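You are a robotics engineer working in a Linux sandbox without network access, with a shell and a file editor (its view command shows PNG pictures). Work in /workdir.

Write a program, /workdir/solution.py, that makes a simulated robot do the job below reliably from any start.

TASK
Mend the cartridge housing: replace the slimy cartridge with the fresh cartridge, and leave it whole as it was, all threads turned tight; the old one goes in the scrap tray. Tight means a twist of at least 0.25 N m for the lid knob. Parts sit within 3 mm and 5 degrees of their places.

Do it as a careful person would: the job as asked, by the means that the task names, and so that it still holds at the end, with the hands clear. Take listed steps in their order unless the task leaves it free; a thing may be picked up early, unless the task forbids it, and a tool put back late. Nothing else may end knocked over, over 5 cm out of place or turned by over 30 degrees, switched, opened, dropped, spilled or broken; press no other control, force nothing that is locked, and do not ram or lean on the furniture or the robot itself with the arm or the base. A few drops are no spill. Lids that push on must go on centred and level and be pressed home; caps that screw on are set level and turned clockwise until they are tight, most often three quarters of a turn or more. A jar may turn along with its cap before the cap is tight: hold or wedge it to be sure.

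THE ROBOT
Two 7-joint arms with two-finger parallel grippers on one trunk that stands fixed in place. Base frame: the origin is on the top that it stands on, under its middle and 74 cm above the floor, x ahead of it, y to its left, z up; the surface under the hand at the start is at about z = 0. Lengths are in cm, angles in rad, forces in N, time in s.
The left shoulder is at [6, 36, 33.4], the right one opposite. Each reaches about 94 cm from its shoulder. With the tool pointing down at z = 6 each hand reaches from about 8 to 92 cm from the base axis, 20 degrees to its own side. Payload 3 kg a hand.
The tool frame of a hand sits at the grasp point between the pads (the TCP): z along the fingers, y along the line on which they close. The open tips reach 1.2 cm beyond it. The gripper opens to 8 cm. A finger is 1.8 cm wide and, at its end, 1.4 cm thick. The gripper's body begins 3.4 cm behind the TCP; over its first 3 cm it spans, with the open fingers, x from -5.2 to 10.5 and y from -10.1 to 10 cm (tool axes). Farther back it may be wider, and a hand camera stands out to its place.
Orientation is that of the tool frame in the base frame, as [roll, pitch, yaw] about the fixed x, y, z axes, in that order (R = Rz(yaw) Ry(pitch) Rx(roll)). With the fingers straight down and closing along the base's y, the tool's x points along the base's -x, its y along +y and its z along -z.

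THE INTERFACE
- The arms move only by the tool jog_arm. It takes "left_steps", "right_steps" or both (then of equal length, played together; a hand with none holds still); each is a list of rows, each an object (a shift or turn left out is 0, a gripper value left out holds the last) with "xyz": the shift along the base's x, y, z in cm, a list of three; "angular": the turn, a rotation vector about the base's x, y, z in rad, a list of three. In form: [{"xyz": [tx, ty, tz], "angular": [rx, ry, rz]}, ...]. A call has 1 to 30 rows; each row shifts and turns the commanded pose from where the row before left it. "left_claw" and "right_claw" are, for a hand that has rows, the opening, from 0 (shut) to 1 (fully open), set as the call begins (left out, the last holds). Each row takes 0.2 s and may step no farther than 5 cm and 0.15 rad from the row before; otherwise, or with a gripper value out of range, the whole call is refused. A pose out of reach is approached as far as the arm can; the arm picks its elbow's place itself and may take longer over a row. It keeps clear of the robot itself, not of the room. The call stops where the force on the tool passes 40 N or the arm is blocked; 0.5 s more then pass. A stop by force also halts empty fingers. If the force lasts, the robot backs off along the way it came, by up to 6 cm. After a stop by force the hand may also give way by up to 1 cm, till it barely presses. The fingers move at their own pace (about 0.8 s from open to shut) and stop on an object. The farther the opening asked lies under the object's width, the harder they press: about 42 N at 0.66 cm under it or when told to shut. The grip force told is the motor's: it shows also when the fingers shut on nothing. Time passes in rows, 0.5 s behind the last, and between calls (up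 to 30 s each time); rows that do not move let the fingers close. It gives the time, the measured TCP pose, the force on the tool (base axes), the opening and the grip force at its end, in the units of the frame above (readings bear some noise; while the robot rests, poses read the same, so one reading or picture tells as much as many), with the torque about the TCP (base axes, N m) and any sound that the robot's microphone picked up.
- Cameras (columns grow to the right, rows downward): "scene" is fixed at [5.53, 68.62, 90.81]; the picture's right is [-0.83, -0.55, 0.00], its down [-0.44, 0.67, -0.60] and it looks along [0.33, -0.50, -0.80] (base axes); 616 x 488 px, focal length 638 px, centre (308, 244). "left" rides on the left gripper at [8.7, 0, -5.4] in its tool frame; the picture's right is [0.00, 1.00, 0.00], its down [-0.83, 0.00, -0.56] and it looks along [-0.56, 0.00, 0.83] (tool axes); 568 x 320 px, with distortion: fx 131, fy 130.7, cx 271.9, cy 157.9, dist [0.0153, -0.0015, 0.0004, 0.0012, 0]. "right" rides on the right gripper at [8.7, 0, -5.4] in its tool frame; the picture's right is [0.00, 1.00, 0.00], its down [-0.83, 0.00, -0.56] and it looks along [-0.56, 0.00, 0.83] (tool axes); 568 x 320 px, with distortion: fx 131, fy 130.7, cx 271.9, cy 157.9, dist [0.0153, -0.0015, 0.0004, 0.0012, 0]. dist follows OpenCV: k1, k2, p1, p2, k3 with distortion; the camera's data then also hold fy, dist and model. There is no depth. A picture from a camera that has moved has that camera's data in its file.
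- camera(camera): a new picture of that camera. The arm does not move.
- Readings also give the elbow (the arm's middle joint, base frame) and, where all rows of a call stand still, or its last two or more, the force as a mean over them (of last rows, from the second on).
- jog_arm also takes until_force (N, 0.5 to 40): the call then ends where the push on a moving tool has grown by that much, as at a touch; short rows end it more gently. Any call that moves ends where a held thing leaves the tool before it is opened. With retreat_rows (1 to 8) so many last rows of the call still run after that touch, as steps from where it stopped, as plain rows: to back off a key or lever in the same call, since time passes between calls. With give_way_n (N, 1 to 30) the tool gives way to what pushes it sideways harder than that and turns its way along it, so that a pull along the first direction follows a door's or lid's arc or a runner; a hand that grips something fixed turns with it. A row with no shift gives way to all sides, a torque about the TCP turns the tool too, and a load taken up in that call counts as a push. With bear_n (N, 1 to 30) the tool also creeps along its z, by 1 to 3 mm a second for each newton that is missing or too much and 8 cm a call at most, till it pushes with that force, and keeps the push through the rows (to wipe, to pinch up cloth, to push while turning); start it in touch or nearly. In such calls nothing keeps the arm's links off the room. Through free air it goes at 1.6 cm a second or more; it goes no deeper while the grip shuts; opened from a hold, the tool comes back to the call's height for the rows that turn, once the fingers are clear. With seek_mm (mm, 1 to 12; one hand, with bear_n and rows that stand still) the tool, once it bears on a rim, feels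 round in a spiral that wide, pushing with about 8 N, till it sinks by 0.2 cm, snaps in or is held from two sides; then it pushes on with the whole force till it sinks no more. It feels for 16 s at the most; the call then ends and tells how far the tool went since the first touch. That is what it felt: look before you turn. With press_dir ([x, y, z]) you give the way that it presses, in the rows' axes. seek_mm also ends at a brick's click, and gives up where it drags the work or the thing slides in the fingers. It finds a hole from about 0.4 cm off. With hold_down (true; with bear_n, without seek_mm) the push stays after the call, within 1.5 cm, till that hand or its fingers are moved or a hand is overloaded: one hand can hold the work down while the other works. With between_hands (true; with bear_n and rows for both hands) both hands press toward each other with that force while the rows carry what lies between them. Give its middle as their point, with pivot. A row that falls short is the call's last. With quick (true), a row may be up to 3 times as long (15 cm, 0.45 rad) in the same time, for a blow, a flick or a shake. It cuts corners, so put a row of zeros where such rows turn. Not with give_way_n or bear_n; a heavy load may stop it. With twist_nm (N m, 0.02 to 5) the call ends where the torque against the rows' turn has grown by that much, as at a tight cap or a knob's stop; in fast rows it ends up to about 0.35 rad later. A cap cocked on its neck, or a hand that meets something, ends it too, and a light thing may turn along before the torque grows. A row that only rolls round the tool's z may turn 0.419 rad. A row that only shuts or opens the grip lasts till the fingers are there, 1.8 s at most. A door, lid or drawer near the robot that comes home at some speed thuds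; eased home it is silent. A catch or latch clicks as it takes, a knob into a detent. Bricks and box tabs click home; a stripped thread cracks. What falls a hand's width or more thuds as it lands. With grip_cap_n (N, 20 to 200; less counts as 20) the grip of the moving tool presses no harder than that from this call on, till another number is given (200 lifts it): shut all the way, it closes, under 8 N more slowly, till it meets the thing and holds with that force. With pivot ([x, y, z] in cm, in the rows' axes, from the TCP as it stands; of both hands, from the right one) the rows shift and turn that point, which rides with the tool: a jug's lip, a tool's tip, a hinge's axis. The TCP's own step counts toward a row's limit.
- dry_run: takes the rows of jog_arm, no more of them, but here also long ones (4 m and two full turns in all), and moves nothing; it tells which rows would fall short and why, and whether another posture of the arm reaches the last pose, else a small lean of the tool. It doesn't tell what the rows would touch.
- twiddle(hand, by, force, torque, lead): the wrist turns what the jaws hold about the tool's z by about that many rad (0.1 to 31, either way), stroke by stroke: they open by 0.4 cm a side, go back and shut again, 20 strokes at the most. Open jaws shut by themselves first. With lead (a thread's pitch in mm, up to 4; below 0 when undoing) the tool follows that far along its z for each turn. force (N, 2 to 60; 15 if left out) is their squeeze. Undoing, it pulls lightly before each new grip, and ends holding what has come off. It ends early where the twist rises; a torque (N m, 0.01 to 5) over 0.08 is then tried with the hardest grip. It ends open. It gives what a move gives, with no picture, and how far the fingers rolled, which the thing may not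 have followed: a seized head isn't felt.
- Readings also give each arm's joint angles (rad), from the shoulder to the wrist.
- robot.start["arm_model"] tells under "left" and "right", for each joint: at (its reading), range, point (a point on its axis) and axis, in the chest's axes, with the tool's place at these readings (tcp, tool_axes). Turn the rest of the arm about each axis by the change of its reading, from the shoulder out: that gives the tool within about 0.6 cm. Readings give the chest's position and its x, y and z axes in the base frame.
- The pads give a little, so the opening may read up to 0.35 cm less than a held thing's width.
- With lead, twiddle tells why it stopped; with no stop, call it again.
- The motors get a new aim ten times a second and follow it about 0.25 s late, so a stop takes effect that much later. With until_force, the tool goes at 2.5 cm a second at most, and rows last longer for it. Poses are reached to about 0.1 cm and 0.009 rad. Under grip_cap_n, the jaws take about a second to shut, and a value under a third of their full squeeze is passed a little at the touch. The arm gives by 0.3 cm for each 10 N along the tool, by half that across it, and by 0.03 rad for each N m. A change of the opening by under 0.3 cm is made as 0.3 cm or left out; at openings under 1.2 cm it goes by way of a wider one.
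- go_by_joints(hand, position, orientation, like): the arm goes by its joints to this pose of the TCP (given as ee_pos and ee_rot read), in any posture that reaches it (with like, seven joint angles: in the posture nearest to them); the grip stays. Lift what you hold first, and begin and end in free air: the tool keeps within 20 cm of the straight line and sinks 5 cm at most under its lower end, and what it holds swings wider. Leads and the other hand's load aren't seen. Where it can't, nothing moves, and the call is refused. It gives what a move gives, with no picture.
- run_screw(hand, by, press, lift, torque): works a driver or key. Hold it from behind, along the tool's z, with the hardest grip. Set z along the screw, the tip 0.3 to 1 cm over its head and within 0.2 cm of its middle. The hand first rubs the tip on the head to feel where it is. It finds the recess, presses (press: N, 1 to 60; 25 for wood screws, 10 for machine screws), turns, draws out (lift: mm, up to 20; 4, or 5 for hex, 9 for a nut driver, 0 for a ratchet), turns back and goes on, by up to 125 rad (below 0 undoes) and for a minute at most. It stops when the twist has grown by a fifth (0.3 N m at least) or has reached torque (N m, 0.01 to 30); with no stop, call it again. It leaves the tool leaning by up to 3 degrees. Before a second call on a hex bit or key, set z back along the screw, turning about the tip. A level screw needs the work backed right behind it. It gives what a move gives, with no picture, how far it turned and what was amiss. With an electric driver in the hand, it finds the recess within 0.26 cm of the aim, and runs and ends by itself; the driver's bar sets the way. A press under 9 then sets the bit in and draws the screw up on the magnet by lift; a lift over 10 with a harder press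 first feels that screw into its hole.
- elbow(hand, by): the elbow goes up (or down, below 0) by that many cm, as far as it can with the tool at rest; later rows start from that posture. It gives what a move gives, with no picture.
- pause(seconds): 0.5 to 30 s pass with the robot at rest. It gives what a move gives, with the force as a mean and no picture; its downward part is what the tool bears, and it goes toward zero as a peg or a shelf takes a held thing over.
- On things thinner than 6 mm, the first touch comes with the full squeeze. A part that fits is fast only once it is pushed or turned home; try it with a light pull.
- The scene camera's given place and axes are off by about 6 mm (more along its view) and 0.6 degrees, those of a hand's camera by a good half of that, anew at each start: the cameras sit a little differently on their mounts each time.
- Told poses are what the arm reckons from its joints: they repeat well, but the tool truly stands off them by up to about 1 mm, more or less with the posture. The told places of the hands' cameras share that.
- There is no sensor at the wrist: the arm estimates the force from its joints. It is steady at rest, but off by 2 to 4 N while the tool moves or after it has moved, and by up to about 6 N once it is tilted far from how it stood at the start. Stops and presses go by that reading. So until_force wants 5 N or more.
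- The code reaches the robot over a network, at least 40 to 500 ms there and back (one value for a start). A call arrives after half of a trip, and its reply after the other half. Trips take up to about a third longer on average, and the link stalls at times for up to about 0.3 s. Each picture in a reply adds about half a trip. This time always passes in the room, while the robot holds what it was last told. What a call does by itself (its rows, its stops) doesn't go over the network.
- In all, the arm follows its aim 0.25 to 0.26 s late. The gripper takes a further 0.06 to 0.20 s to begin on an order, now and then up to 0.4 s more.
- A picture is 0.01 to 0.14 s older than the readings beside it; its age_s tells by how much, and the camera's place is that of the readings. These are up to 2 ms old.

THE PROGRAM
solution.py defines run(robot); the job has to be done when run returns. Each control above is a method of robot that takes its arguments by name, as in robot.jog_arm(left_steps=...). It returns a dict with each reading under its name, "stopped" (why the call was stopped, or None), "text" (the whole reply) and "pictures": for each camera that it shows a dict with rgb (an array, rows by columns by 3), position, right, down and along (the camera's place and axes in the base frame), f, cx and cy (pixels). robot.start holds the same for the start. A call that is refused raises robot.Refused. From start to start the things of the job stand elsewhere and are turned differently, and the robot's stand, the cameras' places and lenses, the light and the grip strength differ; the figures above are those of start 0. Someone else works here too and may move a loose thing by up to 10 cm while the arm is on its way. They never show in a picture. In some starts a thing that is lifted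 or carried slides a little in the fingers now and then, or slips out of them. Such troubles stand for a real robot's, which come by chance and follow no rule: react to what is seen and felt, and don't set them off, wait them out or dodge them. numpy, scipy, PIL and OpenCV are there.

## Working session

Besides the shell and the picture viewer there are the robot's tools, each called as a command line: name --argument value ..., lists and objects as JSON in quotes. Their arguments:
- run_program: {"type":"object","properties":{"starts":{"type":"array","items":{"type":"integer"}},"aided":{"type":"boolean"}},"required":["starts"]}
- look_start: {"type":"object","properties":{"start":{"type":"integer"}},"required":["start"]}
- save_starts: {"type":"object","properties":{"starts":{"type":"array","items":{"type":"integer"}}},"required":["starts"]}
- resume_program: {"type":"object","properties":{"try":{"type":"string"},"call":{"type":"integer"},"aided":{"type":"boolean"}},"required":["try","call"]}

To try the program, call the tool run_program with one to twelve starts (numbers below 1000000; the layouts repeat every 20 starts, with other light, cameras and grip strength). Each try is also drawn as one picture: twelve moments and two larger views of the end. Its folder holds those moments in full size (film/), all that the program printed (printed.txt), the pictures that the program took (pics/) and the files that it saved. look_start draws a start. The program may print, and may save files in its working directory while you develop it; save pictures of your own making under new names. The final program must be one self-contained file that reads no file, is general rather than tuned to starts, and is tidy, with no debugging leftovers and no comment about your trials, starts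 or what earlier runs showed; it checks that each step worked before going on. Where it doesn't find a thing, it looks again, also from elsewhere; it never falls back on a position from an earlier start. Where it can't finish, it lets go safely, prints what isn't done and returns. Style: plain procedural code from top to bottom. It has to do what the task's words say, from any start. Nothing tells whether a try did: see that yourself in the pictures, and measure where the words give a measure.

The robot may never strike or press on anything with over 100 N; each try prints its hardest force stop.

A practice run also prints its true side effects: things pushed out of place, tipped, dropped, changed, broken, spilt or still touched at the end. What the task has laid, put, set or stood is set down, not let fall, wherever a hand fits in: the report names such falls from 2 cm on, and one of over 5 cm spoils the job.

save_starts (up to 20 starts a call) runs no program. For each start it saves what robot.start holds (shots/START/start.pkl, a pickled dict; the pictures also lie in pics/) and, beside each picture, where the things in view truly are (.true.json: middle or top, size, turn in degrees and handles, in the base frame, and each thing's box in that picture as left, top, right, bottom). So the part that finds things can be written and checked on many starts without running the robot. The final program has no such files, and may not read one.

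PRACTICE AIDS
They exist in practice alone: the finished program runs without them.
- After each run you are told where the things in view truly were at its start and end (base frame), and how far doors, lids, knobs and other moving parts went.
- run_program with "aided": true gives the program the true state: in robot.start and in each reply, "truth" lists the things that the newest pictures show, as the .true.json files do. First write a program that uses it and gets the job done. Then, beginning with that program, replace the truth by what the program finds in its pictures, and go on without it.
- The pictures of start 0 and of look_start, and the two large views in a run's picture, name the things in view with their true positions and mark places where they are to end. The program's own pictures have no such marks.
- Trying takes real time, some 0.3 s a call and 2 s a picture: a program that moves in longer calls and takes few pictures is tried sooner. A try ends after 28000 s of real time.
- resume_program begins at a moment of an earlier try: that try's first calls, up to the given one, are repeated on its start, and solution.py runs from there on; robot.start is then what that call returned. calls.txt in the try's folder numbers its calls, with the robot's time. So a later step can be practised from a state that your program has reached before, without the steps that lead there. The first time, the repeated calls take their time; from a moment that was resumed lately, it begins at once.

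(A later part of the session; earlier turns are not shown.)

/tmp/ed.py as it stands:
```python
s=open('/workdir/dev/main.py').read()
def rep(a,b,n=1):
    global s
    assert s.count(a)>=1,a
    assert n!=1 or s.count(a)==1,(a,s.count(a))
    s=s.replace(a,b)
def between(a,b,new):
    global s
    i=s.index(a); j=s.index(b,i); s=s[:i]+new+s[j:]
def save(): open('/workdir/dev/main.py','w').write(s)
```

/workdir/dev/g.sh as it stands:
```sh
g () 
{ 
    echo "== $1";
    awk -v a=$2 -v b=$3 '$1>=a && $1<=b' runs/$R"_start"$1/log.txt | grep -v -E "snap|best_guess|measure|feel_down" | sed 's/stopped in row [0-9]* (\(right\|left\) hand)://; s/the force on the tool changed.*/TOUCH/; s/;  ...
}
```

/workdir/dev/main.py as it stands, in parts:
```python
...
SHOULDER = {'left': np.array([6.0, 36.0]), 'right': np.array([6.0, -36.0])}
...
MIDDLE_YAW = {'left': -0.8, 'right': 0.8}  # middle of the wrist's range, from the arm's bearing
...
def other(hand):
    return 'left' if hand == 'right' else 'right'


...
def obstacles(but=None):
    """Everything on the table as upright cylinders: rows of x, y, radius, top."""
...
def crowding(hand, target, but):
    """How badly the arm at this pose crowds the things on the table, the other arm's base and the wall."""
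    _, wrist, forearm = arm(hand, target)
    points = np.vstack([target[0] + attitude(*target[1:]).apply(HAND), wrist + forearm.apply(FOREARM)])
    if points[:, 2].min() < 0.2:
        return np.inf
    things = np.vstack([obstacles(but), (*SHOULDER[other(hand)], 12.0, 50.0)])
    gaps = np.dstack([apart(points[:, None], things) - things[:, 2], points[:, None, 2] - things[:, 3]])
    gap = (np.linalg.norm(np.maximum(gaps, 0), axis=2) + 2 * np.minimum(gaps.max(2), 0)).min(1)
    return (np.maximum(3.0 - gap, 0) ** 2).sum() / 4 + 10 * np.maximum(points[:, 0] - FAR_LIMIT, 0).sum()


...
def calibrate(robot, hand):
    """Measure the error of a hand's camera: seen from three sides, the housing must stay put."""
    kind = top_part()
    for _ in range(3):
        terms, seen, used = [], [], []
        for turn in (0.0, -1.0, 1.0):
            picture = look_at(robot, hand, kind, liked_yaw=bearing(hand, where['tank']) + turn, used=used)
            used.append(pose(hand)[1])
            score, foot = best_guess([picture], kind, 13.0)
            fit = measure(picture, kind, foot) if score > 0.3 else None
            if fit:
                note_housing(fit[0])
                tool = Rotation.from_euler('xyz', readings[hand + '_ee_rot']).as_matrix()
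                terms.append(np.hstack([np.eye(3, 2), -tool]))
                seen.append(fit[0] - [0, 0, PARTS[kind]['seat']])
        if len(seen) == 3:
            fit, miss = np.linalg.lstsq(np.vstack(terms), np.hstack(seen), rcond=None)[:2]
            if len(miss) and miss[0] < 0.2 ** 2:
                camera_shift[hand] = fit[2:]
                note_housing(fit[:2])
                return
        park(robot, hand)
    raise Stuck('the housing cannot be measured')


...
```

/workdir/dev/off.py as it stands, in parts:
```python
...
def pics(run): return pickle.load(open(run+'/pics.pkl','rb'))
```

```bash
cd /workdir; cat /tmp/c1.py; cat dev/off.py; python3 /tmp/c1.py
```

```text
# offline: calibration view choices for all housing places
import sys; sys.path.insert(0,'/workdir/dev')
from off import *
for r in sorted(glob.glob('runs/030_*')):
    st=pickle.load(open(r+'/state.pkl','rb')); M.where.clear(); M.where.update(st['where']); M.room.update(st['room'])
    out=[]
    for hand in('right','left'):
        used=[]; xy=M.where['tank']
        for turn in(0,-1,1):
            T=[(M.at(xy,z)-M.attitude(y,M.LEAN).apply(M.CAMERA_IN_TOOL),y,M.LEAN) for z in(36,46) for y in M.yaws(hand,xy) if all(abs(y-o)>0.65 for o in used)]
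            c=[(M.crowding(hand,t,None),M.strain(hand,t),0.5*abs(t[1]-M.bearing(hand,xy)-turn)+0.2*t[0][2]) for t in T]
            k=np.argmin(np.sum(c,1)); used.append(T[k][1]); out.append('%.2f z%.0f (c%.1f s%.1f)'%(T[k][1],T[k][0][2],c[k][0],c[k][1]))
        out.append('|')
    print(r[5:],xy[:2].round(0),*out)
# offline helpers: replay stored pictures through main.py's snap
import sys,pickle,glob,re,numpy as np,cv2
sys.path.insert(0,'/workdir/dev'); import main as M
from vis0 import tile,T
np.set_printoptions(suppress=True,linewidth=200,precision=2)
def pic(p):
    class R:
        def camera(s,camera): return {'pictures':{camera:p['pic']}}
    M.readings[p['hand']+'_ee_rot']=p['rot']; k=dict(M.camera_shift); M.camera_shift.clear()
    r=M.snap(R(),p['hand']); M.camera_shift.update(k); return r
def pics(run): return pickle.load(open(run+'/pics.pkl','rb'))
030_start0 [35. 10.] 1.05 z26 (c0.0 s0.0) 0.26 z26 (c0.0 s0.0) 1.83 z26 (c0.0 s0.0) | -0.79 z26 (c0.0 s0.0) -1.83 z26 (c0.0 s0.0) 0.00 z26 (c0.0 s0.0) |
030_start1 [35. -0.] 0.79 z26 (c0.0 s0.0) 0.00 z26 (c0.0 s0.1) 1.83 z26 (c0.0 s0.0) | -0.79 z26 (c0.0 s0.0) -1.83 z26 (c0.0 s0.0) 0.00 z26 (c0.0 s0.1) |
030_start11 [25.  0.] 1.05 z26 (c0.0 s0.0) 0.26 z26 (c0.0 s0.1) 2.09 z26 (c0.1 s0.0) | -1.05 z26 (c0.0 s0.0) -2.09 z26 (c0.1 s0.0) -0.26 z26 (c0.0 s0.1) |
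030_start13 [35.  5.] 1.05 z26 (c0.0 s0.0) 0.26 z26 (c0.0 s0.0) 1.83 z26 (c0.0 s0.0) | -0.79 z26 (c0.0 s0.0) -1.83 z26 (c0.0 s0.0) 0.00 z26 (c0.0 s0.1) |
030_start15 [30. -0.] 1.05 z26 (c0.0 s0.0) 0.26 z26 (c0.0 s0.0) 2.09 z26 (c0.0 s0.0) | -1.05 z26 (c0.0 s0.0) -2.09 z26 (c0.0 s0.0) -0.26 z26 (c0.0 s0.0) |
030_start16 [20. -0.] 1.31 z26 (c0.0 s0.0) 0.52 z26 (c0.0 s0.0) 2.36 z26 (c0.0 s0.0) | -1.31 z26 (c0.0 s0.0) -2.36 z26 (c0.0 s0.0) -0.52 z26 (c0.0 s0.0) |
030_start17 [35.  5.] 1.05 z26 (c0.0 s0.0) 0.26 z26 (c0.0 s0.0) 1.83 z26 (c0.0 s0.0) | -0.79 z26 (c0.0 s0.0) -1.83 z26 (c0.0 s0.0) 0.00 z26 (c0.0 s0.1) |
030_start2 [35. -0.] 0.79 z26 (c0.0 s0.0) 0.00 z26 (c0.0 s0.1) 1.83 z26 (c0.0 s0.0) | -0.79 z26 (c0.0 s0.0) -1.83 z26 (c0.0 s0.0) 0.00 z26 (c0.0 s0.1) |
030_start3 [25.  5.] 1.05 z26 (c0.0 s0.0) 0.26 z26 (c0.0 s0.1) 2.62 z26 (c0.0 s0.0) | -1.05 z26 (c0.0 s0.0) -2.09 z26 (c0.0 s0.0) -0.26 z26 (c0.0 s0.0) |
030_start5 [ 25. -10.] 1.05 z26 (c0.0 s0.0) 0.26 z26 (c0.0 s0.0) 1.83 z26 (c0.0 s0.0) | -1.31 z26 (c0.0 s0.0) -2.88 z26 (c0.2 s0.0) -0.52 z26 (c0.0 s0.0) |
030_start7 [35. -5.] 0.79 z26 (c0.0 s0.0) 0.00 z26 (c0.0 s0.1) 1.83 z26 (c0.0 s0.0) | -1.05 z26 (c0.0 s0.0) -1.83 z26 (c0.0 s0.0) -0.26 z26 (c0.0 s0.0) |
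030_start9 [ 25. -10.] 1.05 z26 (c0.0 s0.0) 0.26 z26 (c0.0 s0.0) 1.83 z26 (c0.0 s0.0) | -1.31 z26 (c0.0 s0.0) -2.88 z26 (c0.1 s0.0) -0.52 z26 (c0.0 s0.0) |
```

```bash
cd /workdir; ls runs | tr '\n' ' '; . dev/g.sh; R=030; g 5 0 2000 | tail -60
```

```text
002_start0 003_start0 004_start0 005_start0 006_start0 007_start0 008_start0 009_start0 010_start0 011_start0 012_start0 013_start0 013_start1 013_start2 013_start20 013_start3 013_start7 014_start0 014_start5 015_start0 015_start5 015_start8 016_start12 016_start4 017_start0 017_start1 017_start10 017_start14 017_start2 017_start3 017_start5 017_start6 017_start7 017_start9 018_start11 018_start13 018_start15 018_start16 018_start17 018_start18 018_start19 018_start21 018_start24 018_start25 018_start26 018_start8 019_start0 019_start10 019_start3 019_start7 020_start0 020_start1 020_start10 020_start11 020_start13 020_start15 020_start16 020_start17 020_start2 020_start3 020_start7 020_start8 021_start3 022_start3 023_start0 023_start1 023_start10 023_start12 023_start14 023_start18 023_start19 023_start4 023_start5 023_start6 023_start8 023_start9 024_start1 025_start0 025_start1 025_start11 025_start13 025_start15 025_start16 025_start2 025_start3 025_start4 025_start5 025_start7 025_start9 026_start0 027_start15 028_start15 029_start9 030_start0 030_start1 030_start11 030_start13 030_start15 030_start16 030_start17 030_start2 030_start3 030_start5 030_start7 030_start9 031_start2   26.8   best_way  right  None 2.09 -> (([23.66, -7.72, 26.18],2.09,0.72),([23.44, -7.34, 26.22],2.09,0.71),([23.44, -7.34, 26.22],2.09,0.71)) 
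  28.9  find -> True where [24.94, -9.95, 18.5] err [-0.06, 0.05, 0.0] tilt 0
  28.9  free_spot right knob -> [42.75, -22.5, 0.0] 
  28.9  > shift  right knob [42.75, -22.5, 0.0]
  28.9   > pick  right knob [0.0, 0.0, 1.0]
  28.9    > surround  right knob [0.0, 0.0, 1.0]
  28.9     best_way  right  knob 0.94  -> (([23.46, -7.31, 26.27],2.10,0.71),([24.94, -9.95, 24.3],0.53,0.00),([24.94, -9.95, 20.5],0.53,0.00),([24.94, -9.95, 42.5],0.53,0.00)) 
  37.6    surround -> True at ([24.93, -9.99, 20.55],0.53,0.00) j56 [0.386, 0.75] gap 7.2 F [0.1, 0.4, 1.5]  
 192.6    turn_knob  right -1 -> it has come off its thread and is still held at ([25.01, -10.03, 21.26],3.39,0.01) j56 [-0.223, 0.74] gap 4.4 F [-0.2, -0.3, 0.3] it has come off its thread and is still held 
 194.0   pick -> True at ([25.0, -10.03, 21.25],3.39,0.01) j56 [-0.223, 0.74] gap 4.35 F [-0.1, -0.3, 0.3]  
 194.0   > set_down  right knob [42.75, -22.5, 0.0] -0.01
 194.0    best_way  right  knob 3.39 -> (([25.0, -10.03, 23.5],3.39,0.01),([42.75, -22.5, 23.5],3.39,0.01),([42.75, -22.5, 2.0],3.39,0.01)) 
 209.0      move  right (([42.75, -22.5, 1.0],3.39,0.01)) 0.25 -> False at ([42.79, -22.51, 1.77],3.40,0.01) j56 [0.415, 0.089] gap 4.35 F [-2.5, -0.1, 7.0]  TOUCH
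 210.3      move  right (([42.75, -22.5, 1.0],3.39,0.01)) 0.25 -> False at ([42.82, -22.45, 1.8],3.39,0.00) j56 [0.328, 0.096] gap 4.35 F [-0.2, 1.3, -0.1]  TOUCH
 210.3    lower  right ([42.75, -22.5, 2.0],3.39,0.01) -> -0.20 at ([42.82, -22.45, 1.8],3.39,0.00) j56 [0.328, 0.096] gap 4.35 F [-0.2, 1.3, -0.1]  TOUCH
 210.3   set_down -> True at ([42.82, -22.45, 1.8],3.39,0.00) j56 [0.328, 0.096] gap 4.35 F [-0.2, 1.3, -0.1]  TOUCH
 213.5  shift -> True 
 213.5  > find  knob None
 213.5   best_way  right  None 3.39 -> (([42.75, -22.46, 17.0],3.39,0.00),([43.53, -19.57, 17.0],1.31,0.71),([43.53, -19.57, 10.02],1.31,0.71)) 
 223.4  find -> True where [42.76, -22.42, 0.0] err [-0.04, -0.02, 0.0] tilt 0
 223.4 set_aside -> None 
 223.4 > set_aside  lid
 223.4  > find  lid None
 223.4   best_way  right  None 1.31 -> (([43.44, -19.56, 22.7],1.31,0.71),([25.72, -7.02, 26.22],1.31,0.71),([25.72, -7.02, 26.22],1.31,0.71)) 
 227.4  find -> True where [25.0, -9.95, 12.7] err [-0.0, 0.05, 0.0] tilt 0
 227.4  free_spot right lid -> [51.0, -10.25, 0.0] 
 227.4  > shift  right lid [51.0, -10.25, 0.0]
 227.4   > pick  right lid [0.0, 0.0, 1.0]
 227.4    > surround  right lid [0.0, 0.0, 1.0]
 227.4     best_way  right  lid 0.94  -> (([25.75, -7.03, 26.21],1.31,0.72),([25.0, -9.95, 22.7],1.05,0.00),([25.0, -9.95, 17.6],1.05,0.00),([25.0, -9.95, 39.6],1.05,0.00)) 
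 234.9    surround -> True at ([25.02, -9.92, 17.59],1.05,-0.00) j56 [0.201, 0.592] gap 7.15 F [-0.6, -1.0, 1.4]  
 236.7   pick -> True at ([25.01, -9.91, 17.63],1.05,-0.00) j56 [0.201, 0.593] gap 4.38 F [-1.6, 0.6, 1.5]  
 236.7   > set_down  right lid [51.0, -10.25, 0.0] 0.00
 236.7    best_way  right  lid 1.05 -> (([25.01, -9.91, 26.4],1.05,-0.00),([51.0, -10.25, 26.4],1.05,-0.00),([51.0, -10.25, 4.9],1.05,-0.00)) 
 252.2      move  right (([51.0, -10.25, 3.9],1.05,-0.00)) 0.25 -> False at ([51.0, -10.27, 4.94],1.05,-0.01) j56 [-0.042, 0.372] gap 4.38 F [1.1, 0.6, 0.2]  TOUCH
 253.3      move  right (([51.0, -10.25, 3.9],1.05,-0.00)) 0.25 -> False at ([51.08, -10.23, 4.94],1.05,-0.01) j56 [-0.042, 0.372] gap 4.38 F [0.5, 0.2, 1.2]  TOUCH
 253.3    lower  right ([51.0, -10.25, 4.9],1.05,-0.00) -> 0.04 at ([51.08, -10.23, 4.94],1.05,-0.01) j56 [-0.042, 0.372] gap 4.38 F [0.5, 0.2, 1.2]  TOUCH
 253.3   set_down -> True at ([51.08, -10.23, 4.94],1.05,-0.01) j56 [-0.042, 0.372] gap 4.38 F [0.5, 0.2, 1.2]  TOUCH
 256.6  shift -> True 
 256.6  > find  lid None
 256.6   best_way  right  None 1.05 -> (([51.01, -10.3, 17.0],1.05,-0.01),([53.14, -12.39, 17.0],-0.79,0.71),([53.14, -12.39, 13.02],-0.79,0.71)) 
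 264.9  find -> True where [50.92, -10.23, 0.0] err [-0.08, 0.07, 0.0] tilt 0
 264.9 set_aside -> None 
 264.9 > scrap  old cartridge
 264.9  > find  tray None
 264.9   > calibrate  left
 270.4     ELBOW {'hand': 'right', 'by': 30} [-14.11, -39.97, 58.81] ([28.02, -62.08, 45.04],0.01,-0.01)
 271.8    best_way  left  None -2.28 -> (([28.06, 61.98, 44.95],0.00,-0.00),([25.78, -12.87, 30.0],-1.31,0.71),([25.78, -12.87, 26.22],-1.31,0.71)) 
 278.0     ELBOW {'hand': 'left', 'by': 30} [2.68, 11.61, 54.78] ([25.89, -12.85, 29.98],-1.31,0.71)
 281.9    best_way  left  None -1.18 -> (([25.82, -12.83, 26.25],-1.31,0.72),([25.69, -12.68, 26.22],-1.31,0.71),([25.69, -12.68, 26.22],-1.31,0.71)) 
 284.1    best_way  left  None -0.08 -> (([25.68, -12.67, 26.21],-1.31,0.71),([27.54, -11.29, 26.22],-0.52,0.71),([27.54, -11.29, 26.22],-0.52,0.71)) 
 293.8     ELBOW {'hand': 'left', 'by': 30} [-12.1, 61.8, 41.99] ([27.9, 61.94, 44.93],0.00,-0.00)
 295.3    best_way  left  None -2.28 -> (([27.95, 61.93, 44.93],0.00,-0.00),([25.64, -12.87, 30.0],-1.31,0.71),([25.64, -12.87, 26.22],-1.31,0.71)) 
 304.0    best_way  left  None -1.18 -> (([25.59, -12.82, 26.22],-1.31,0.71),([25.68, -12.71, 26.22],-1.31,0.71),([25.68, -12.71, 26.22],-1.31,0.71)) 
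 306.2    best_way  left  None -0.08 -> (([25.64, -12.69, 26.21],-1.31,0.71),([27.53, -11.3, 26.22],-0.52,0.71),([27.53, -11.3, 26.22],-0.52,0.71)) 
 316.0     ELBOW {'hand': 'left', 'by': 30} [-12.39, 61.48, 42.31] ([28.01, 62.14, 44.97],-0.00,-0.01)
 317.5    best_way  left  None -2.28 -> (([28.05, 62.12, 44.98],-0.00,-0.00),([25.62, -12.89, 30.0],-1.31,0.71),([25.62, -12.89, 26.22],-1.31,0.71)) 
 326.1    best_way  left  None -1.18 -> (([25.67, -12.83, 26.28],-1.31,0.71),([25.68, -12.71, 26.22],-1.31,0.71),([25.68, -12.71, 26.22],-1.31,0.71)) 
 328.4    best_way  left  None -0.08 -> (([25.64, -12.74, 26.17],-1.31,0.71),([27.54, -11.31, 26.22],-0.52,0.71),([27.54, -11.31, 26.22],-0.52,0.71)) 
 338.1     ELBOW {'hand': 'left', 'by': 30} [-12.38, 61.38, 42.51] ([27.98, 61.98, 44.95],-0.01,0.00)
```

```bash
cd /workdir; cat > /tmp/e1.py <<'EOF'
exec(open('/tmp/ed.py').read())
rep("""    things = np.vstack([obstacles(but), (*SHOULDER[other(hand)], 12.0, 50.0)])
""","""    things = np.vstack([obstacles(but)] + [(*SHOULDER[other(hand)] * share, 12.0, 50.0) for share in (0.5, 1.0)])
""")
rep("the other arm's base and the wall","the other arm's place and the wall")
save()
EOF
python3 /tmp/e1.py; python3 /tmp/c1.py
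```

```text
030_start0 [35. 10.] 1.05 z26 (c0.0 s0.0) 0.26 z26 (c0.0 s0.0) 1.83 z26 (c0.1 s0.0) | -0.79 z26 (c0.0 s0.0) -1.83 z26 (c0.0 s0.0) 0.00 z26 (c0.0 s0.0) |
030_start1 [35. -0.] 0.79 z26 (c0.0 s0.0) 0.00 z26 (c0.0 s0.1) 1.83 z26 (c0.0 s0.0) | -0.79 z26 (c0.0 s0.0) -1.83 z26 (c0.0 s0.0) 0.00 z26 (c0.0 s0.1) |
030_start11 [25.  0.] 1.05 z26 (c0.0 s0.0) 0.26 z26 (c0.0 s0.1) -0.52 z26 (c0.0 s0.8) | -1.05 z26 (c0.0 s0.0) -0.26 z26 (c0.0 s0.1) 0.52 z26 (c0.0 s0.8) |
030_start13 [35.  5.] 1.05 z26 (c0.0 s0.0) 0.26 z26 (c0.0 s0.0) 1.83 z26 (c0.0 s0.0) | -0.79 z26 (c0.0 s0.0) -1.83 z26 (c0.0 s0.0) 0.00 z26 (c0.0 s0.1) |
030_start15 [30. -0.] 1.05 z26 (c0.0 s0.0) 0.26 z26 (c0.0 s0.0) 1.83 z26 (c0.0 s0.0) | -1.05 z26 (c0.0 s0.0) -1.83 z26 (c0.0 s0.0) -0.26 z26 (c0.0 s0.0) |
030_start16 [20. -0.] 0.79 z26 (c0.0 s0.0) 0.00 z26 (c0.0 s0.4) 3.67 z36 (c0.4 s2.7) | -0.79 z26 (c0.0 s0.0) 0.00 z26 (c0.0 s0.4) -3.67 z36 (c0.7 s2.8) |
030_start17 [35.  5.] 1.05 z26 (c0.0 s0.0) 0.26 z26 (c0.0 s0.0) 1.83 z26 (c0.0 s0.0) | -0.79 z26 (c0.0 s0.0) -1.83 z26 (c0.0 s0.0) 0.00 z26 (c0.0 s0.1) |
030_start2 [35. -0.] 0.79 z26 (c0.0 s0.0) 0.00 z26 (c0.0 s0.1) 1.83 z26 (c0.0 s0.0) | -0.79 z26 (c0.0 s0.0) -1.83 z26 (c0.0 s0.0) 0.00 z26 (c0.0 s0.1) |
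030_start3 [25.  5.] 1.05 z26 (c0.0 s0.0) 0.26 z26 (c0.0 s0.1) -0.52 z26 (c0.0 s0.9) | -1.05 z26 (c0.0 s0.0) -0.26 z26 (c0.0 s0.0) 0.52 z26 (c0.0 s0.8) |
030_start5 [ 25. -10.] 1.05 z26 (c0.0 s0.0) 0.26 z26 (c0.0 s0.0) 2.88 z26 (c0.0 s0.0) | -1.05 z26 (c0.0 s0.0) -0.26 z26 (c0.0 s0.2) 0.52 z26 (c0.0 s0.9) |
030_start7 [35. -5.] 0.79 z26 (c0.0 s0.0) 0.00 z26 (c0.0 s0.1) 1.83 z26 (c0.0 s0.0) | -1.05 z26 (c0.0 s0.0) -1.83 z26 (c0.0 s0.0) -0.26 z26 (c0.0 s0.0) |
030_start9 [ 25. -10.] 1.05 z26 (c0.0 s0.0) 0.26 z26 (c0.0 s0.0) 2.88 z26 (c0.0 s0.0) | -1.05 z26 (c0.0 s0.0) -0.26 z26 (c0.0 s0.2) 0.52 z26 (c0.0 s0.9) |
```

```bash
cd /workdir; cat > /tmp/e1.py <<'EOF'
exec(open('/tmp/ed.py').read())
rep("""    things = np.vstack([obstacles(but)] + [(*SHOULDER[other(hand)] * share, 12.0, 50.0) for share in (0.5, 1.0)])
""","""    things = np.vstack([obstacles(but), (*SHOULDER[other(hand)], 12.0, 50.0)])
""")
rep("the other arm's place and the wall","the other arm's base and the wall")
rep("for turn in (0.0, -1.0, 1.0):","for turn in MIDDLE_YAW[hand] * np.array([0.6, -0.45, -1.5]):")
save()
EOF
python3 /tmp/e1.py; sed -i 's/for turn in(0,-1,1)/for turn in M.MIDDLE_YAW[hand]*np.array([0.6,-0.45,-1.5])/' /tmp/c1.py; python3 /tmp/c1.py
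```

```text
030_start0 [35. 10.] 1.57 z26 (c0.0 s0.0) 0.52 z26 (c0.0 s0.0) -0.26 z26 (c0.0 s0.5) | -1.31 z26 (c0.0 s0.0) -0.26 z26 (c0.0 s0.0) 0.52 z26 (c0.0 s0.5) |
030_start1 [35. -0.] 1.31 z26 (c0.0 s0.0) 0.52 z26 (c0.0 s0.0) -0.26 z26 (c0.0 s0.4) | -1.31 z26 (c0.0 s0.0) -0.52 z26 (c0.0 s0.0) 0.26 z26 (c0.0 s0.4) |
030_start11 [25.  0.] 1.57 z26 (c0.0 s0.0) 0.79 z26 (c0.0 s0.0) 0.00 z26 (c0.0 s0.3) | -1.57 z26 (c0.0 s0.0) -0.79 z26 (c0.0 s0.0) 0.00 z26 (c0.0 s0.3) |
030_start13 [35.  5.] 1.31 z26 (c0.0 s0.0) 0.52 z26 (c0.0 s0.0) -0.26 z26 (c0.0 s0.5) | -1.31 z26 (c0.0 s0.0) -0.52 z26 (c0.0 s0.0) 0.26 z26 (c0.0 s0.3) |
030_start15 [30. -0.] 1.57 z26 (c0.0 s0.0) 0.52 z26 (c0.0 s0.0) -0.26 z26 (c0.0 s0.5) | -1.57 z26 (c0.0 s0.0) -0.52 z26 (c0.0 s0.0) 0.26 z26 (c0.0 s0.5) |
030_start16 [20. -0.] 1.57 z26 (c0.0 s0.0) 0.79 z26 (c0.0 s0.0) 0.00 z26 (c0.0 s0.4) | -1.57 z26 (c0.1 s0.0) -0.79 z26 (c0.0 s0.0) 0.00 z26 (c0.0 s0.4) |
030_start17 [35.  5.] 1.31 z26 (c0.0 s0.0) 0.52 z26 (c0.0 s0.0) -0.26 z26 (c0.0 s0.5) | -1.31 z26 (c0.0 s0.0) -0.52 z26 (c0.0 s0.0) 0.26 z26 (c0.0 s0.3) |
030_start2 [35. -0.] 1.31 z26 (c0.0 s0.0) 0.52 z26 (c0.0 s0.0) -0.26 z26 (c0.0 s0.4) | -1.31 z26 (c0.0 s0.0) -0.52 z26 (c0.0 s0.0) 0.26 z26 (c0.0 s0.4) |
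030_start3 [25.  5.] 1.57 z26 (c0.0 s0.0) 0.79 z26 (c0.0 s0.0) 0.00 z26 (c0.0 s0.4) | -1.57 z26 (c0.0 s0.0) -0.79 z26 (c0.0 s0.0) 0.00 z26 (c0.0 s0.3) |
030_start5 [ 25. -10.] 1.31 z26 (c0.0 s0.0) 0.52 z26 (c0.0 s0.0) -0.26 z26 (c0.0 s0.4) | -1.31 z26 (c0.0 s0.0) -0.52 z26 (c0.0 s0.0) 0.26 z26 (c0.0 s0.7) |
030_start7 [35. -5.] 1.31 z26 (c0.0 s0.0) 0.52 z26 (c0.0 s0.0) -0.26 z26 (c0.0 s0.3) | -1.31 z26 (c0.0 s0.0) -0.52 z26 (c0.0 s0.0) 0.26 z26 (c0.0 s0.5) |
030_start9 [ 25. -10.] 1.31 z26 (c0.0 s0.0) 0.52 z26 (c0.0 s0.0) -0.26 z26 (c0.0 s0.4) | -1.31 z26 (c0.0 s0.0) -0.52 z26 (c0.0 s0.0) 0.26 z26 (c0.0 s0.7) |
```

```bash
cd /workdir; cat dev/main.py dev/wrap.py > solution.py; python3 -c "import ast;ast.parse(open('solution.py').read())"
```

```text
(no output)
```

run_program --starts '[5,9,2,16,4,6,8,10,12,14,18,19]' --aided true

```text
start 5: the program ran to its end; ended at 682 s after 215 calls; force stops 0; side effects: none; picture: runs/032_start5/film.png
truly, at the start (base frame, cm): fresh cartridge middle [34.5, -32.9, 6.3], turned -110.0 degrees; housing lid middle [25.0, -10.0, 15.6], turned -90.0 degrees; lid knob middle [25.0, -10.0, 19.9], turned -90.0 degrees; scrap top [25.0, 19.9, 0.4], turned -92.0 degrees; leaflet middle [52.4, 25.3, 13.3], turned -101.0 degrees
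truly, at the end (base frame, cm): housing lid middle [25.0, -9.9, 15.6], turned -75.0 degrees; lid knob middle [25.0, -10.0, 19.9], turned -78.0 degrees; slimy cartridge middle [25.3, 20.0, 6.7], turned -120.0 degrees; scrap top [25.0, 19.9, 0.4], turned -92.0 degrees
Done: the fresh cartridge is in, the knob is tight and the old cartridge is in the tray.
end t682

start 9: the program ran to its end; ended at 646 s after 211 calls; force stops 0; side effects: none; picture: runs/032_start9/film.png
truly, at the start (base frame, cm): fresh cartridge middle [24.5, -37.9, 6.3], turned 1.0 degrees; housing lid middle [25.0, -10.0, 15.6], turned -90.0 degrees; lid knob middle [25.0, -10.0, 19.9], turned -90.0 degrees; scrap top [20.0, 11.5, 0.4], turned -95.0 degrees
truly, at the end (base frame, cm): housing lid middle [25.0, -10.2, 15.6], turned -89.0 degrees; lid knob middle [25.0, -10.1, 19.9], turned 176.0 degrees; slimy cartridge middle [20.0, 11.7, 6.7], turned -90.0 degrees; scrap top [20.0, 11.5, 0.4], turned -95.0 degrees
Done: the fresh cartridge is in, the knob is tight and the old cartridge is in the tray.
end t646

start 2: the program ran to its end; ended at 688 s after 219 calls; force stops 0; side effects: none; picture: runs/032_start2/film.png
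truly, at the start (base frame, cm): fresh cartridge middle [29.5, -30.2, 6.3], turned -85.0 degrees; housing lid middle [35.0, 0.0, 15.6], turned -90.0 degrees; lid knob middle [35.0, 0.0, 19.9], turned -90.0 degrees; scrap top [34.3, 28.6, 0.4], turned -71.0 degrees; leaflet middle [67.6, 23.0, 13.3], turned -84.0 degrees; housing tank middle [35.0, 0.0, 9.9], turned -90.0 degrees
truly, at the end (base frame, cm): fresh cartridge middle [35.0, -0.2, 8.3], turned -90.0 degrees; housing lid middle [35.0, -0.3, 15.6], turned -90.0 degrees; lid knob middle [35.0, -0.1, 19.9], turned 154.0 degrees; slimy cartridge middle [34.4, 28.7, 6.7], turned -90.0 degrees; scrap top [34.3, 28.6, 0.4], turned -71.0 degrees
t230 set_down lid failed, holds False, at [35.06, -0.02, 26.24], 0.1 from the housing
t258 set_down lid failed, holds False, at [55.26, -11.26, 11.53], 23.1 from the housing
t368 set_down fresh cartridge failed, holds False, at [31.79, -18.84, 33.69], 19.1 from the housing
Done: the fresh cartridge is in, the knob is tight and the old cartridge is in the tray.
end t688

start 16: the program ran to its end; ended at 696 s after 223 calls; force stops 0; side effects: none; picture: runs/032_start16/film.png
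truly, at the start (base frame, cm): housing lid middle [20.0, 0.0, 15.6], turned -90.0 degrees; lid knob middle [20.0, 0.0, 19.9], turned -90.0 degrees; scrap top [20.8, 29.6, 0.4], turned -89.0 degrees; leaflet middle [50.0, 22.5, 13.3], turned -96.0 degrees
truly, at the end (base frame, cm): housing lid middle [19.9, -0.1, 15.6], turned -89.0 degrees; slimy cartridge middle [20.7, 29.7, 6.7], turned -96.0 degrees; scrap top [20.8, 29.6, 0.4], turned -89.0 degrees
t243 set_down lid failed, holds False, at [43.25, -28.27, 19.6], 36.6 from the housing
Done: the fresh cartridge is in, the knob is tight and the old cartridge is in the tray.
end t696

start 4: the program ran to its end; ended at 671 s after 210 calls; force stops 0; side effects: none; picture: runs/032_start4/film.png
truly, at the start (base frame, cm): fresh cartridge middle [13.4, -12.9, 6.3], turned 24.0 degrees; housing lid middle [30.0, 5.0, 15.6], turned -90.0 degrees; lid knob middle [30.0, 5.0, 19.9], turned -90.0 degrees; scrap top [29.7, 32.2, 0.4], turned -66.0 degrees; leaflet middle [53.7, 21.5, 13.3], turned -96.0 degrees; scrap tray middle [29.7, 32.2, 1.5], turned -66.0 degrees; housing tank middle [30.0, 5.0, 9.9], turned -90.0 degrees
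truly, at the end (base frame, cm): housing lid middle [29.9, 4.9, 15.6], turned -90.0 degrees; lid knob middle [30.0, 5.0, 19.9], turned -133.0 degrees; slimy cartridge middle [29.8, 32.0, 6.7], turned -120.0 degrees; scrap top [29.7, 32.2, 0.4], turned -66.0 degrees
Done: the fresh cartridge is in, the knob is tight and the old cartridge is in the tray.
end t671

start 6: the program ran to its end; ended at 819 s after 286 calls; force stops 1, the hardest at 40 N; side effects: none; picture: runs/032_start6/film.png
truly, at the start (base frame, cm): fresh cartridge middle [17.5, -16.7, 6.3], turned -44.0 degrees; housing lid middle [25.0, 5.0, 15.6], turned -90.0 degrees; lid knob middle [25.0, 5.0, 19.9], turned -90.0 degrees; scrap top [34.0, 32.1, 0.4], turned -103.0 degrees; leaflet middle [56.5, 34.3, 13.3], turned -88.0 degrees; scrap tray middle [34.0, 32.1, 1.5], turned -103.0 degrees
truly, at the end (base frame, cm): housing lid middle [24.9, 4.9, 15.6], turned -90.0 degrees; lid knob middle [24.9, 5.0, 19.9], turned 143.0 degrees; slimy cartridge middle [34.1, 32.1, 6.7], turned -135.0 degrees; scrap top [34.0, 32.1, 0.4], turned -103.0 degrees
t195 set_down knob failed, holds False, at [36.76, -13.55, 6.72], 22.0 from the housing
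t244 study knob tilt 178 true (180, [29.8, -15.1, 1.4])
t272 set_down knob failed, holds False, at [32.86, -14.62, 14.51], 21.1 from the housing
t343 study knob tilt 89 true (90, [55.2, -23.7, 2.2])
Done: the fresh cartridge is in, the knob is tight and the old cartridge is in the tray.
end t819

start 8: the program ran to its end; ended at 661 s after 187 calls; force stops 0; side effects: none; picture: runs/032_start8/film.png
truly, at the start (base frame, cm): fresh cartridge middle [17.7, -20.6, 6.3], turned -121.0 degrees; housing lid middle [30.0, 5.0, 15.6], turned -90.0 degrees; lid knob middle [30.0, 5.0, 19.9], turned -90.0 degrees; scrap top [26.0, 32.4, 0.4], turned -92.0 degrees; leaflet middle [49.8, 42.6, 13.3], turned -94.0 degrees; housing tank middle [30.0, 5.0, 9.9], turned -90.0 degrees
truly, at the end (base frame, cm): housing lid middle [29.9, 5.0, 15.6], turned -90.0 degrees; lid knob middle [30.0, 5.0, 19.9], turned -131.0 degrees; slimy cartridge middle [26.1, 32.3, 6.7], turned -135.0 degrees; scrap top [26.0, 32.4, 0.4], turned -92.0 degrees
Done: the fresh cartridge is in, the knob is tight and the old cartridge is in the tray.
end t661

start 10: the program ran to its end; ended at 684 s after 227 calls; force stops 0; side effects: none; picture: runs/032_start10/film.png
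truly, at the start (base frame, cm): fresh cartridge middle [38.6, -23.7, 6.3], turned 85.0 degrees; housing lid middle [25.0, -5.0, 15.6], turned -90.0 degrees; lid knob middle [25.0, -5.0, 19.9], turned -90.0 degrees; scrap top [24.7, 22.2, 0.4], turned -112.0 degrees; leaflet middle [47.9, 34.0, 13.3], turned -89.0 degrees
truly, at the end (base frame, cm): housing lid middle [24.9, -5.1, 15.6], turned -93.0 degrees; lid knob middle [24.9, -5.1, 19.9], turned -128.0 degrees; slimy cartridge middle [24.9, 22.1, 6.7], turned -120.0 degrees; scrap top [24.7, 22.2, 0.4], turned -112.0 degrees
t230 set_down lid failed, holds False, at [25.02, -4.97, 26.39], 0.0 from the housing
t414 set_down lid failed, holds False, at [43.79, -40.27, 15.2], 40.0 from the housing
Done: the fresh cartridge is in, the knob is tight and the old cartridge is in the tray.
end t684

start 12: the program ran to its end; ended at 664 s after 186 calls; force stops 0; side effects: none; picture: runs/032_start12/film.png
truly, at the start (base frame, cm): fresh cartridge middle [12.7, -21.2, 6.3], turned -110.0 degrees; housing lid middle [30.0, -5.0, 15.6], turned -90.0 degrees; lid knob middle [30.0, -5.0, 19.9], turned -90.0 degrees; scrap top [26.7, 21.2, 0.4], turned -116.0 degrees; leaflet middle [59.1, 18.6, 13.3], turned -90.0 degrees
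truly, at the end (base frame, cm): fresh cartridge middle [30.0, -5.2, 8.3], turned -109.0 degrees; housing lid middle [30.0, -5.1, 15.6], turned -89.0 degrees; lid knob middle [30.0, -5.0, 19.9], turned -133.0 degrees; slimy cartridge middle [26.8, 21.2, 6.7], turned -90.0 degrees; scrap top [26.7, 21.2, 0.4], turned -116.0 degrees
Done: the fresh cartridge is in, the knob is tight and the old cartridge is in the tray.
end t664

start 14: the program ran to its end; ended at 598 s after 187 calls; force stops 0; side effects: none; picture: runs/032_start14/film.png
truly, at the start (base frame, cm): fresh cartridge middle [19.3, -27.0, 6.3], turned -59.0 degrees; housing lid middle [30.0, -5.0, 15.6], turned -90.0 degrees; lid knob middle [30.0, -5.0, 19.9], turned -90.0 degrees; scrap top [26.7, 19.6, 0.4], turned -110.0 degrees; leaflet middle [60.3, 19.3, 13.3], turned -83.0 degrees
truly, at the end (base frame, cm): fresh cartridge middle [30.1, -5.0, 8.3], turned -59.0 degrees; housing lid middle [30.1, -4.9, 15.6], turned -90.0 degrees; lid knob middle [30.0, -5.0, 19.9], turned -179.0 degrees; slimy cartridge middle [26.9, 19.5, 6.7], turned -90.0 degrees; scrap top [26.7, 19.6, 0.4], turned -110.0 degrees
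Done: the fresh cartridge is in, the knob is tight and the old cartridge is in the tray.
end t598

start 18: the program ran to its end; ended at 748 s after 239 calls; force stops 0; side effects: none; picture: runs/032_start18/film.png
truly, at the start (base frame, cm): fresh cartridge middle [24.0, -28.5, 6.3], turned -33.0 degrees; housing lid middle [25.0, -5.0, 15.6], turned -90.0 degrees; lid knob middle [25.0, -5.0, 19.9], turned -90.0 degrees; scrap top [29.2, 21.5, 0.4], turned -85.0 degrees; leaflet middle [54.1, 24.1, 13.3], turned -79.0 degrees
truly, at the end (base frame, cm): housing lid middle [25.0, -5.1, 15.6], turned -90.0 degrees; lid knob middle [25.0, -5.0, 19.9], turned 123.0 degrees; slimy cartridge middle [29.3, 21.4, 6.7], turned -105.0 degrees; scrap top [29.2, 21.5, 0.4], turned -85.0 degrees
t191 set_down knob failed, holds False, at [26.77, -6.7, 23.56], 2.4 from the housing
t256 stopped in row 14 (right hand): the arm was blocked; the commanded pose is now the measured one
t273 study knob tilt 55 true (56, [55.9, -27.7, 1.9])
Done: the fresh cartridge is in, the knob is tight and the old cartridge is in the tray.
end t748

start 19: the program ran to its end; ended at 659 s after 194 calls; force stops 0; side effects: none; picture: runs/032_start19/film.png
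truly, at the start (base frame, cm): fresh cartridge middle [37.0, -20.5, 6.3], turned 164.0 degrees; housing lid middle [25.0, 0.0, 15.6], turned -90.0 degrees; lid knob middle [25.0, 0.0, 19.9], turned -90.0 degrees; scrap top [23.0, 27.3, 0.4], turned -73.0 degrees; leaflet middle [50.8, 20.3, 13.3], turned -103.0 degrees
truly, at the end (base frame, cm): housing lid middle [25.0, 0.0, 15.6], turned -90.0 degrees; lid knob middle [25.0, 0.0, 19.9], turned 57.0 degrees; slimy cartridge middle [23.2, 27.2, 6.7], turned -90.0 degrees; scrap top [23.0, 27.3, 0.4], turned -73.0 degrees
Done: the fresh cartridge is in, the knob is tight and the old cartridge is in the tray.
end t659
```

```bash
cd /workdir; cp dev/main.py dev/main_v3.py; . dev/g.sh; R=032; g 18 180 330; ls runs/032_start2; cat > /tmp/fin.py <<'EOF'
import sys; sys.path.insert(0,'/workdir/dev')
from off import *
for r in sorted(glob.glob('runs/%s_*'%sys.argv[1])):
    P=pics(r); last={}
    for p in P:
        for t in p['truth'] or []: last[t['name']]=(t['centre'],t.get('tilt'),p['tag'])
    print(r[5:],*['%s %s %s %s|'%(k.split()[-1] if 'cart' not in k else k[:5],*last[k]) for k in ('housing tank','fresh cartridge','housing lid','lid knob') if k in last])
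EOF
python3 /tmp/fin.py 032
```

```text
== 18
 187.3    turn_knob  right -1 -> it has come off its thread and is still held at ([25.05, -5.08, 21.32],5.12,0.00) j56 [-0.693, 0.883] gap 4.39 F [1.1, -0.8, -0.4] it has come off its thread and is still held 
 189.2   pick -> True at ([25.05, -5.08, 21.31],5.12,-0.00) j56 [-0.693, 0.881] gap 4.35 F [1.1, -1.0, 0.0]  
 189.2   > set_down  right knob [40.75, -20.5, 0.0] 0.00
 189.2    best_way  right  knob 5.12 -> (([25.05, -5.08, 23.5],5.12,-0.00),([40.75, -20.5, 23.5],2.76,-0.00),([40.75, -20.5, 2.0],2.76,-0.00)) 
 195.5    ELBOW {'hand': 'right', 'by': 30} [17.01, -52.41, 59.4] ([26.79, -6.69, 28.54],4.86,0.00)
 196.8  shift -> False 
 196.8  > find  knob None
 196.8   best_way  right  None 4.86 -> (([26.8, -6.68, 28.63],4.86,0.00),([24.15, -5.19, 26.22],2.62,0.71),([24.15, -5.19, 26.22],2.62,0.71)) 
 203.1   best_way  right  None 0.00 -> (([24.17, -5.16, 26.17],2.62,0.72),([48.32, -24.0, 45.94],0.00,0.35),([48.32, -24.0, 45.94],0.00,0.35)) 
 210.2   best_way  right  None 0.00 -> (([48.36, -23.87, 45.89],-0.00,0.35),([46.32, 8.0, 45.94],0.00,0.35),([46.32, 8.0, 45.94],0.00,0.35)) 
 214.2   best_way  right  None 0.00 -> (([46.35, 7.97, 46.01],0.00,0.35),([56.78, -25.07, 30.0],1.31,0.71),([56.78, -25.07, 10.02],1.31,0.71)) 
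 228.1   best_way  right  None 1.31 -> (([56.81, -25.06, 17.0],1.31,0.71),([57.03, -24.82, 17.0],1.31,0.71),([57.03, -24.82, 10.02],1.31,0.71)) 
 234.5   best_way  right  None 1.31 -> (([56.99, -24.86, 17.0],1.31,0.71),([57.03, -24.82, 17.0],1.31,0.71),([57.03, -24.82, 10.02],1.31,0.71)) 
 241.2  find -> False where [56.25, -27.75, 0.0] err [0.35, -0.05, 0.7] tilt 56
 241.2  > study  right knob
 241.2   best_way  right  None -0.24 -> (([57.02, -24.89, 17.0],1.31,0.71),([50.88, -38.95, 17.0],-1.05,0.71),([50.88, -38.95, 10.02],-1.05,0.71)) 
 252.0   best_way  right  None 0.96 -> (([50.88, -38.94, 17.0],-1.05,0.71),([59.88, -14.2, 20.02],1.31,0.71),([59.88, -14.2, 20.02],1.31,0.71)) 
 260.6   best_way  right  None 0.96 -> (([28.01, -61.93, 45.06],0.00,-0.00),([59.88, -14.2, 20.02],1.31,0.71),([59.88, -14.2, 20.02],1.31,0.71)) 
 266.1   best_way  right  None 2.16 -> (([59.87, -14.18, 20.02],1.31,0.72),([46.0, -20.74, 17.0],1.57,0.71),([46.0, -20.74, 10.02],1.57,0.71)) 
 273.1   lie_of (pic,pic,pic) knob [56.25, -27.75, 0.0] -> ([54.79, -27.89, 1.22],[0.82, 0.1, 0.57],0.95) 
 273.1  study -> [0.82, 0.1, 0.57] foot [54.79, -27.89, 1.22] tilt 55 centre err [0.03, -0.05, 0.11] true tilt 56
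 273.1  free_spot right knob -> [54.75, -28.0, 0.0] 
 273.1  > shift  right knob [54.75, -28.0, 0.0] [0.82, 0.1, 0.57]
 273.1   > pick  right knob [0.82, 0.1, 0.57]
 273.1    > surround  right knob [0.82, 0.1, 0.57]
 273.1     best_way  right  knob 1.02  -> (([46.04, -20.79, 17.0],1.57,0.72),([56.63, -27.66, 17.0],3.27,-0.30),([56.63, -27.66, 2.35],3.27,-0.30),([56.63, -27.66, 24.35],3.27,-0.30)) 
 297.2    surround -> True at ([56.56, -27.68, 2.33],3.26,-0.30) j56 [-0.08, 0.773] gap 7.2 F [1.0, 1.0, 1.3]  thud
 299.4   pick -> True at ([56.55, -27.68, 2.32],3.26,-0.30) j56 [-0.08, 0.773] gap 5.02 F [1.1, 1.2, 1.5]  thud
 299.4   > set_down  right knob [54.75, -28.0, 0.0] -0.66
 299.4    best_way  right  knob 3.26 -> (([56.55, -27.68, 4.32],3.26,-0.30),([54.79, -27.91, 4.32],1.17,0.66),([54.79, -27.91, 2.0],1.17,0.66)) 
 305.4     ELBOW {'hand': 'right', 'by': 30} [23.59, -15.19, 51.39] ([54.77, -27.85, 4.33],1.18,0.66)
 310.9      move  right (([54.79, -27.91, 1.0],1.17,0.66)) 0.25 -> False at ([54.75, -27.85, 2.19],1.17,0.67) j56 [-0.374, 0.958] gap 5.0 F [1.4, 0.3, -0.1]  TOUCH
 312.1      move  right (([54.79, -27.91, 1.0],1.17,0.66)) 0.25 -> False at ([54.75, -27.84, 2.19],1.17,0.67) j56 [-0.374, 0.958] gap 5.0 F [3.0, 0.1, 0.2]  TOUCH
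 312.1    lower  right ([54.79, -27.91, 2.0],1.17,0.66) -> 0.19 at ([54.75, -27.84, 2.19],1.17,0.67) j56 [-0.374, 0.958] gap 5.0 F [3.0, 0.1, 0.2]  TOUCH
 312.1   set_down -> True at ([54.75, -27.84, 2.19],1.17,0.67) j56 [-0.374, 0.958] gap 5.0 F [3.0, 0.1, 0.2]  TOUCH
 315.8  shift -> True 
 315.8  > find  knob None
 315.8   best_way  right  None 1.17 -> (([54.95, -27.47, 17.0],1.17,0.67),([56.26, -25.38, 17.0],1.05,0.71),([56.26, -25.38, 10.02],1.05,0.71)) 
 322.3  find -> True where [54.87, -27.84, 0.0] err [0.07, -0.04, 0.0] tilt 0
 322.3 set_aside -> None 
 322.3 > set_aside  lid
 322.3  > find  lid None
 322.3   best_way  right  None 1.04 -> (([56.32, -25.4, 22.7],1.04,0.71),([26.61, -2.32, 26.22],1.05,0.71),([26.61, -2.32, 26.22],1.05,0.71)) 
 327.3  find -> True where [25.15, -4.95, 12.7] err [0.15, 0.05, 0.0] tilt 0
 327.3  free_spot right lid -> [41.0, -21.25, 0.0] 
 327.3  > shift  right lid [41.0, -21.25, 0.0]
 327.3   > pick  right lid [0.0, 0.0, 1.0]
 327.3    > surround  right lid [0.0, 0.0, 1.0]
 327.3     best_way  right  lid 1.02  -> (([26.56, -2.21, 26.26],1.05,0.72),([25.15, -4.95, 22.7],1.05,0.00),([25.15, -4.95, 17.6],1.05,0.00),([25.15, -4.95, 39.6],1.05,0.00)) 
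calls.txt
film
film.png
log.txt
pics
pics.pkl
printed.txt
solution.py
state.pklTraceback (most recent call last):
  File "/tmp/fin.py", line 6, in <module>
    for t in p['truth'] or []: last[t['name']]=(t['centre'],t.get('tilt'),p['tag'])
                                                ~^^^^^^^^^^
KeyError: 'centre'
```

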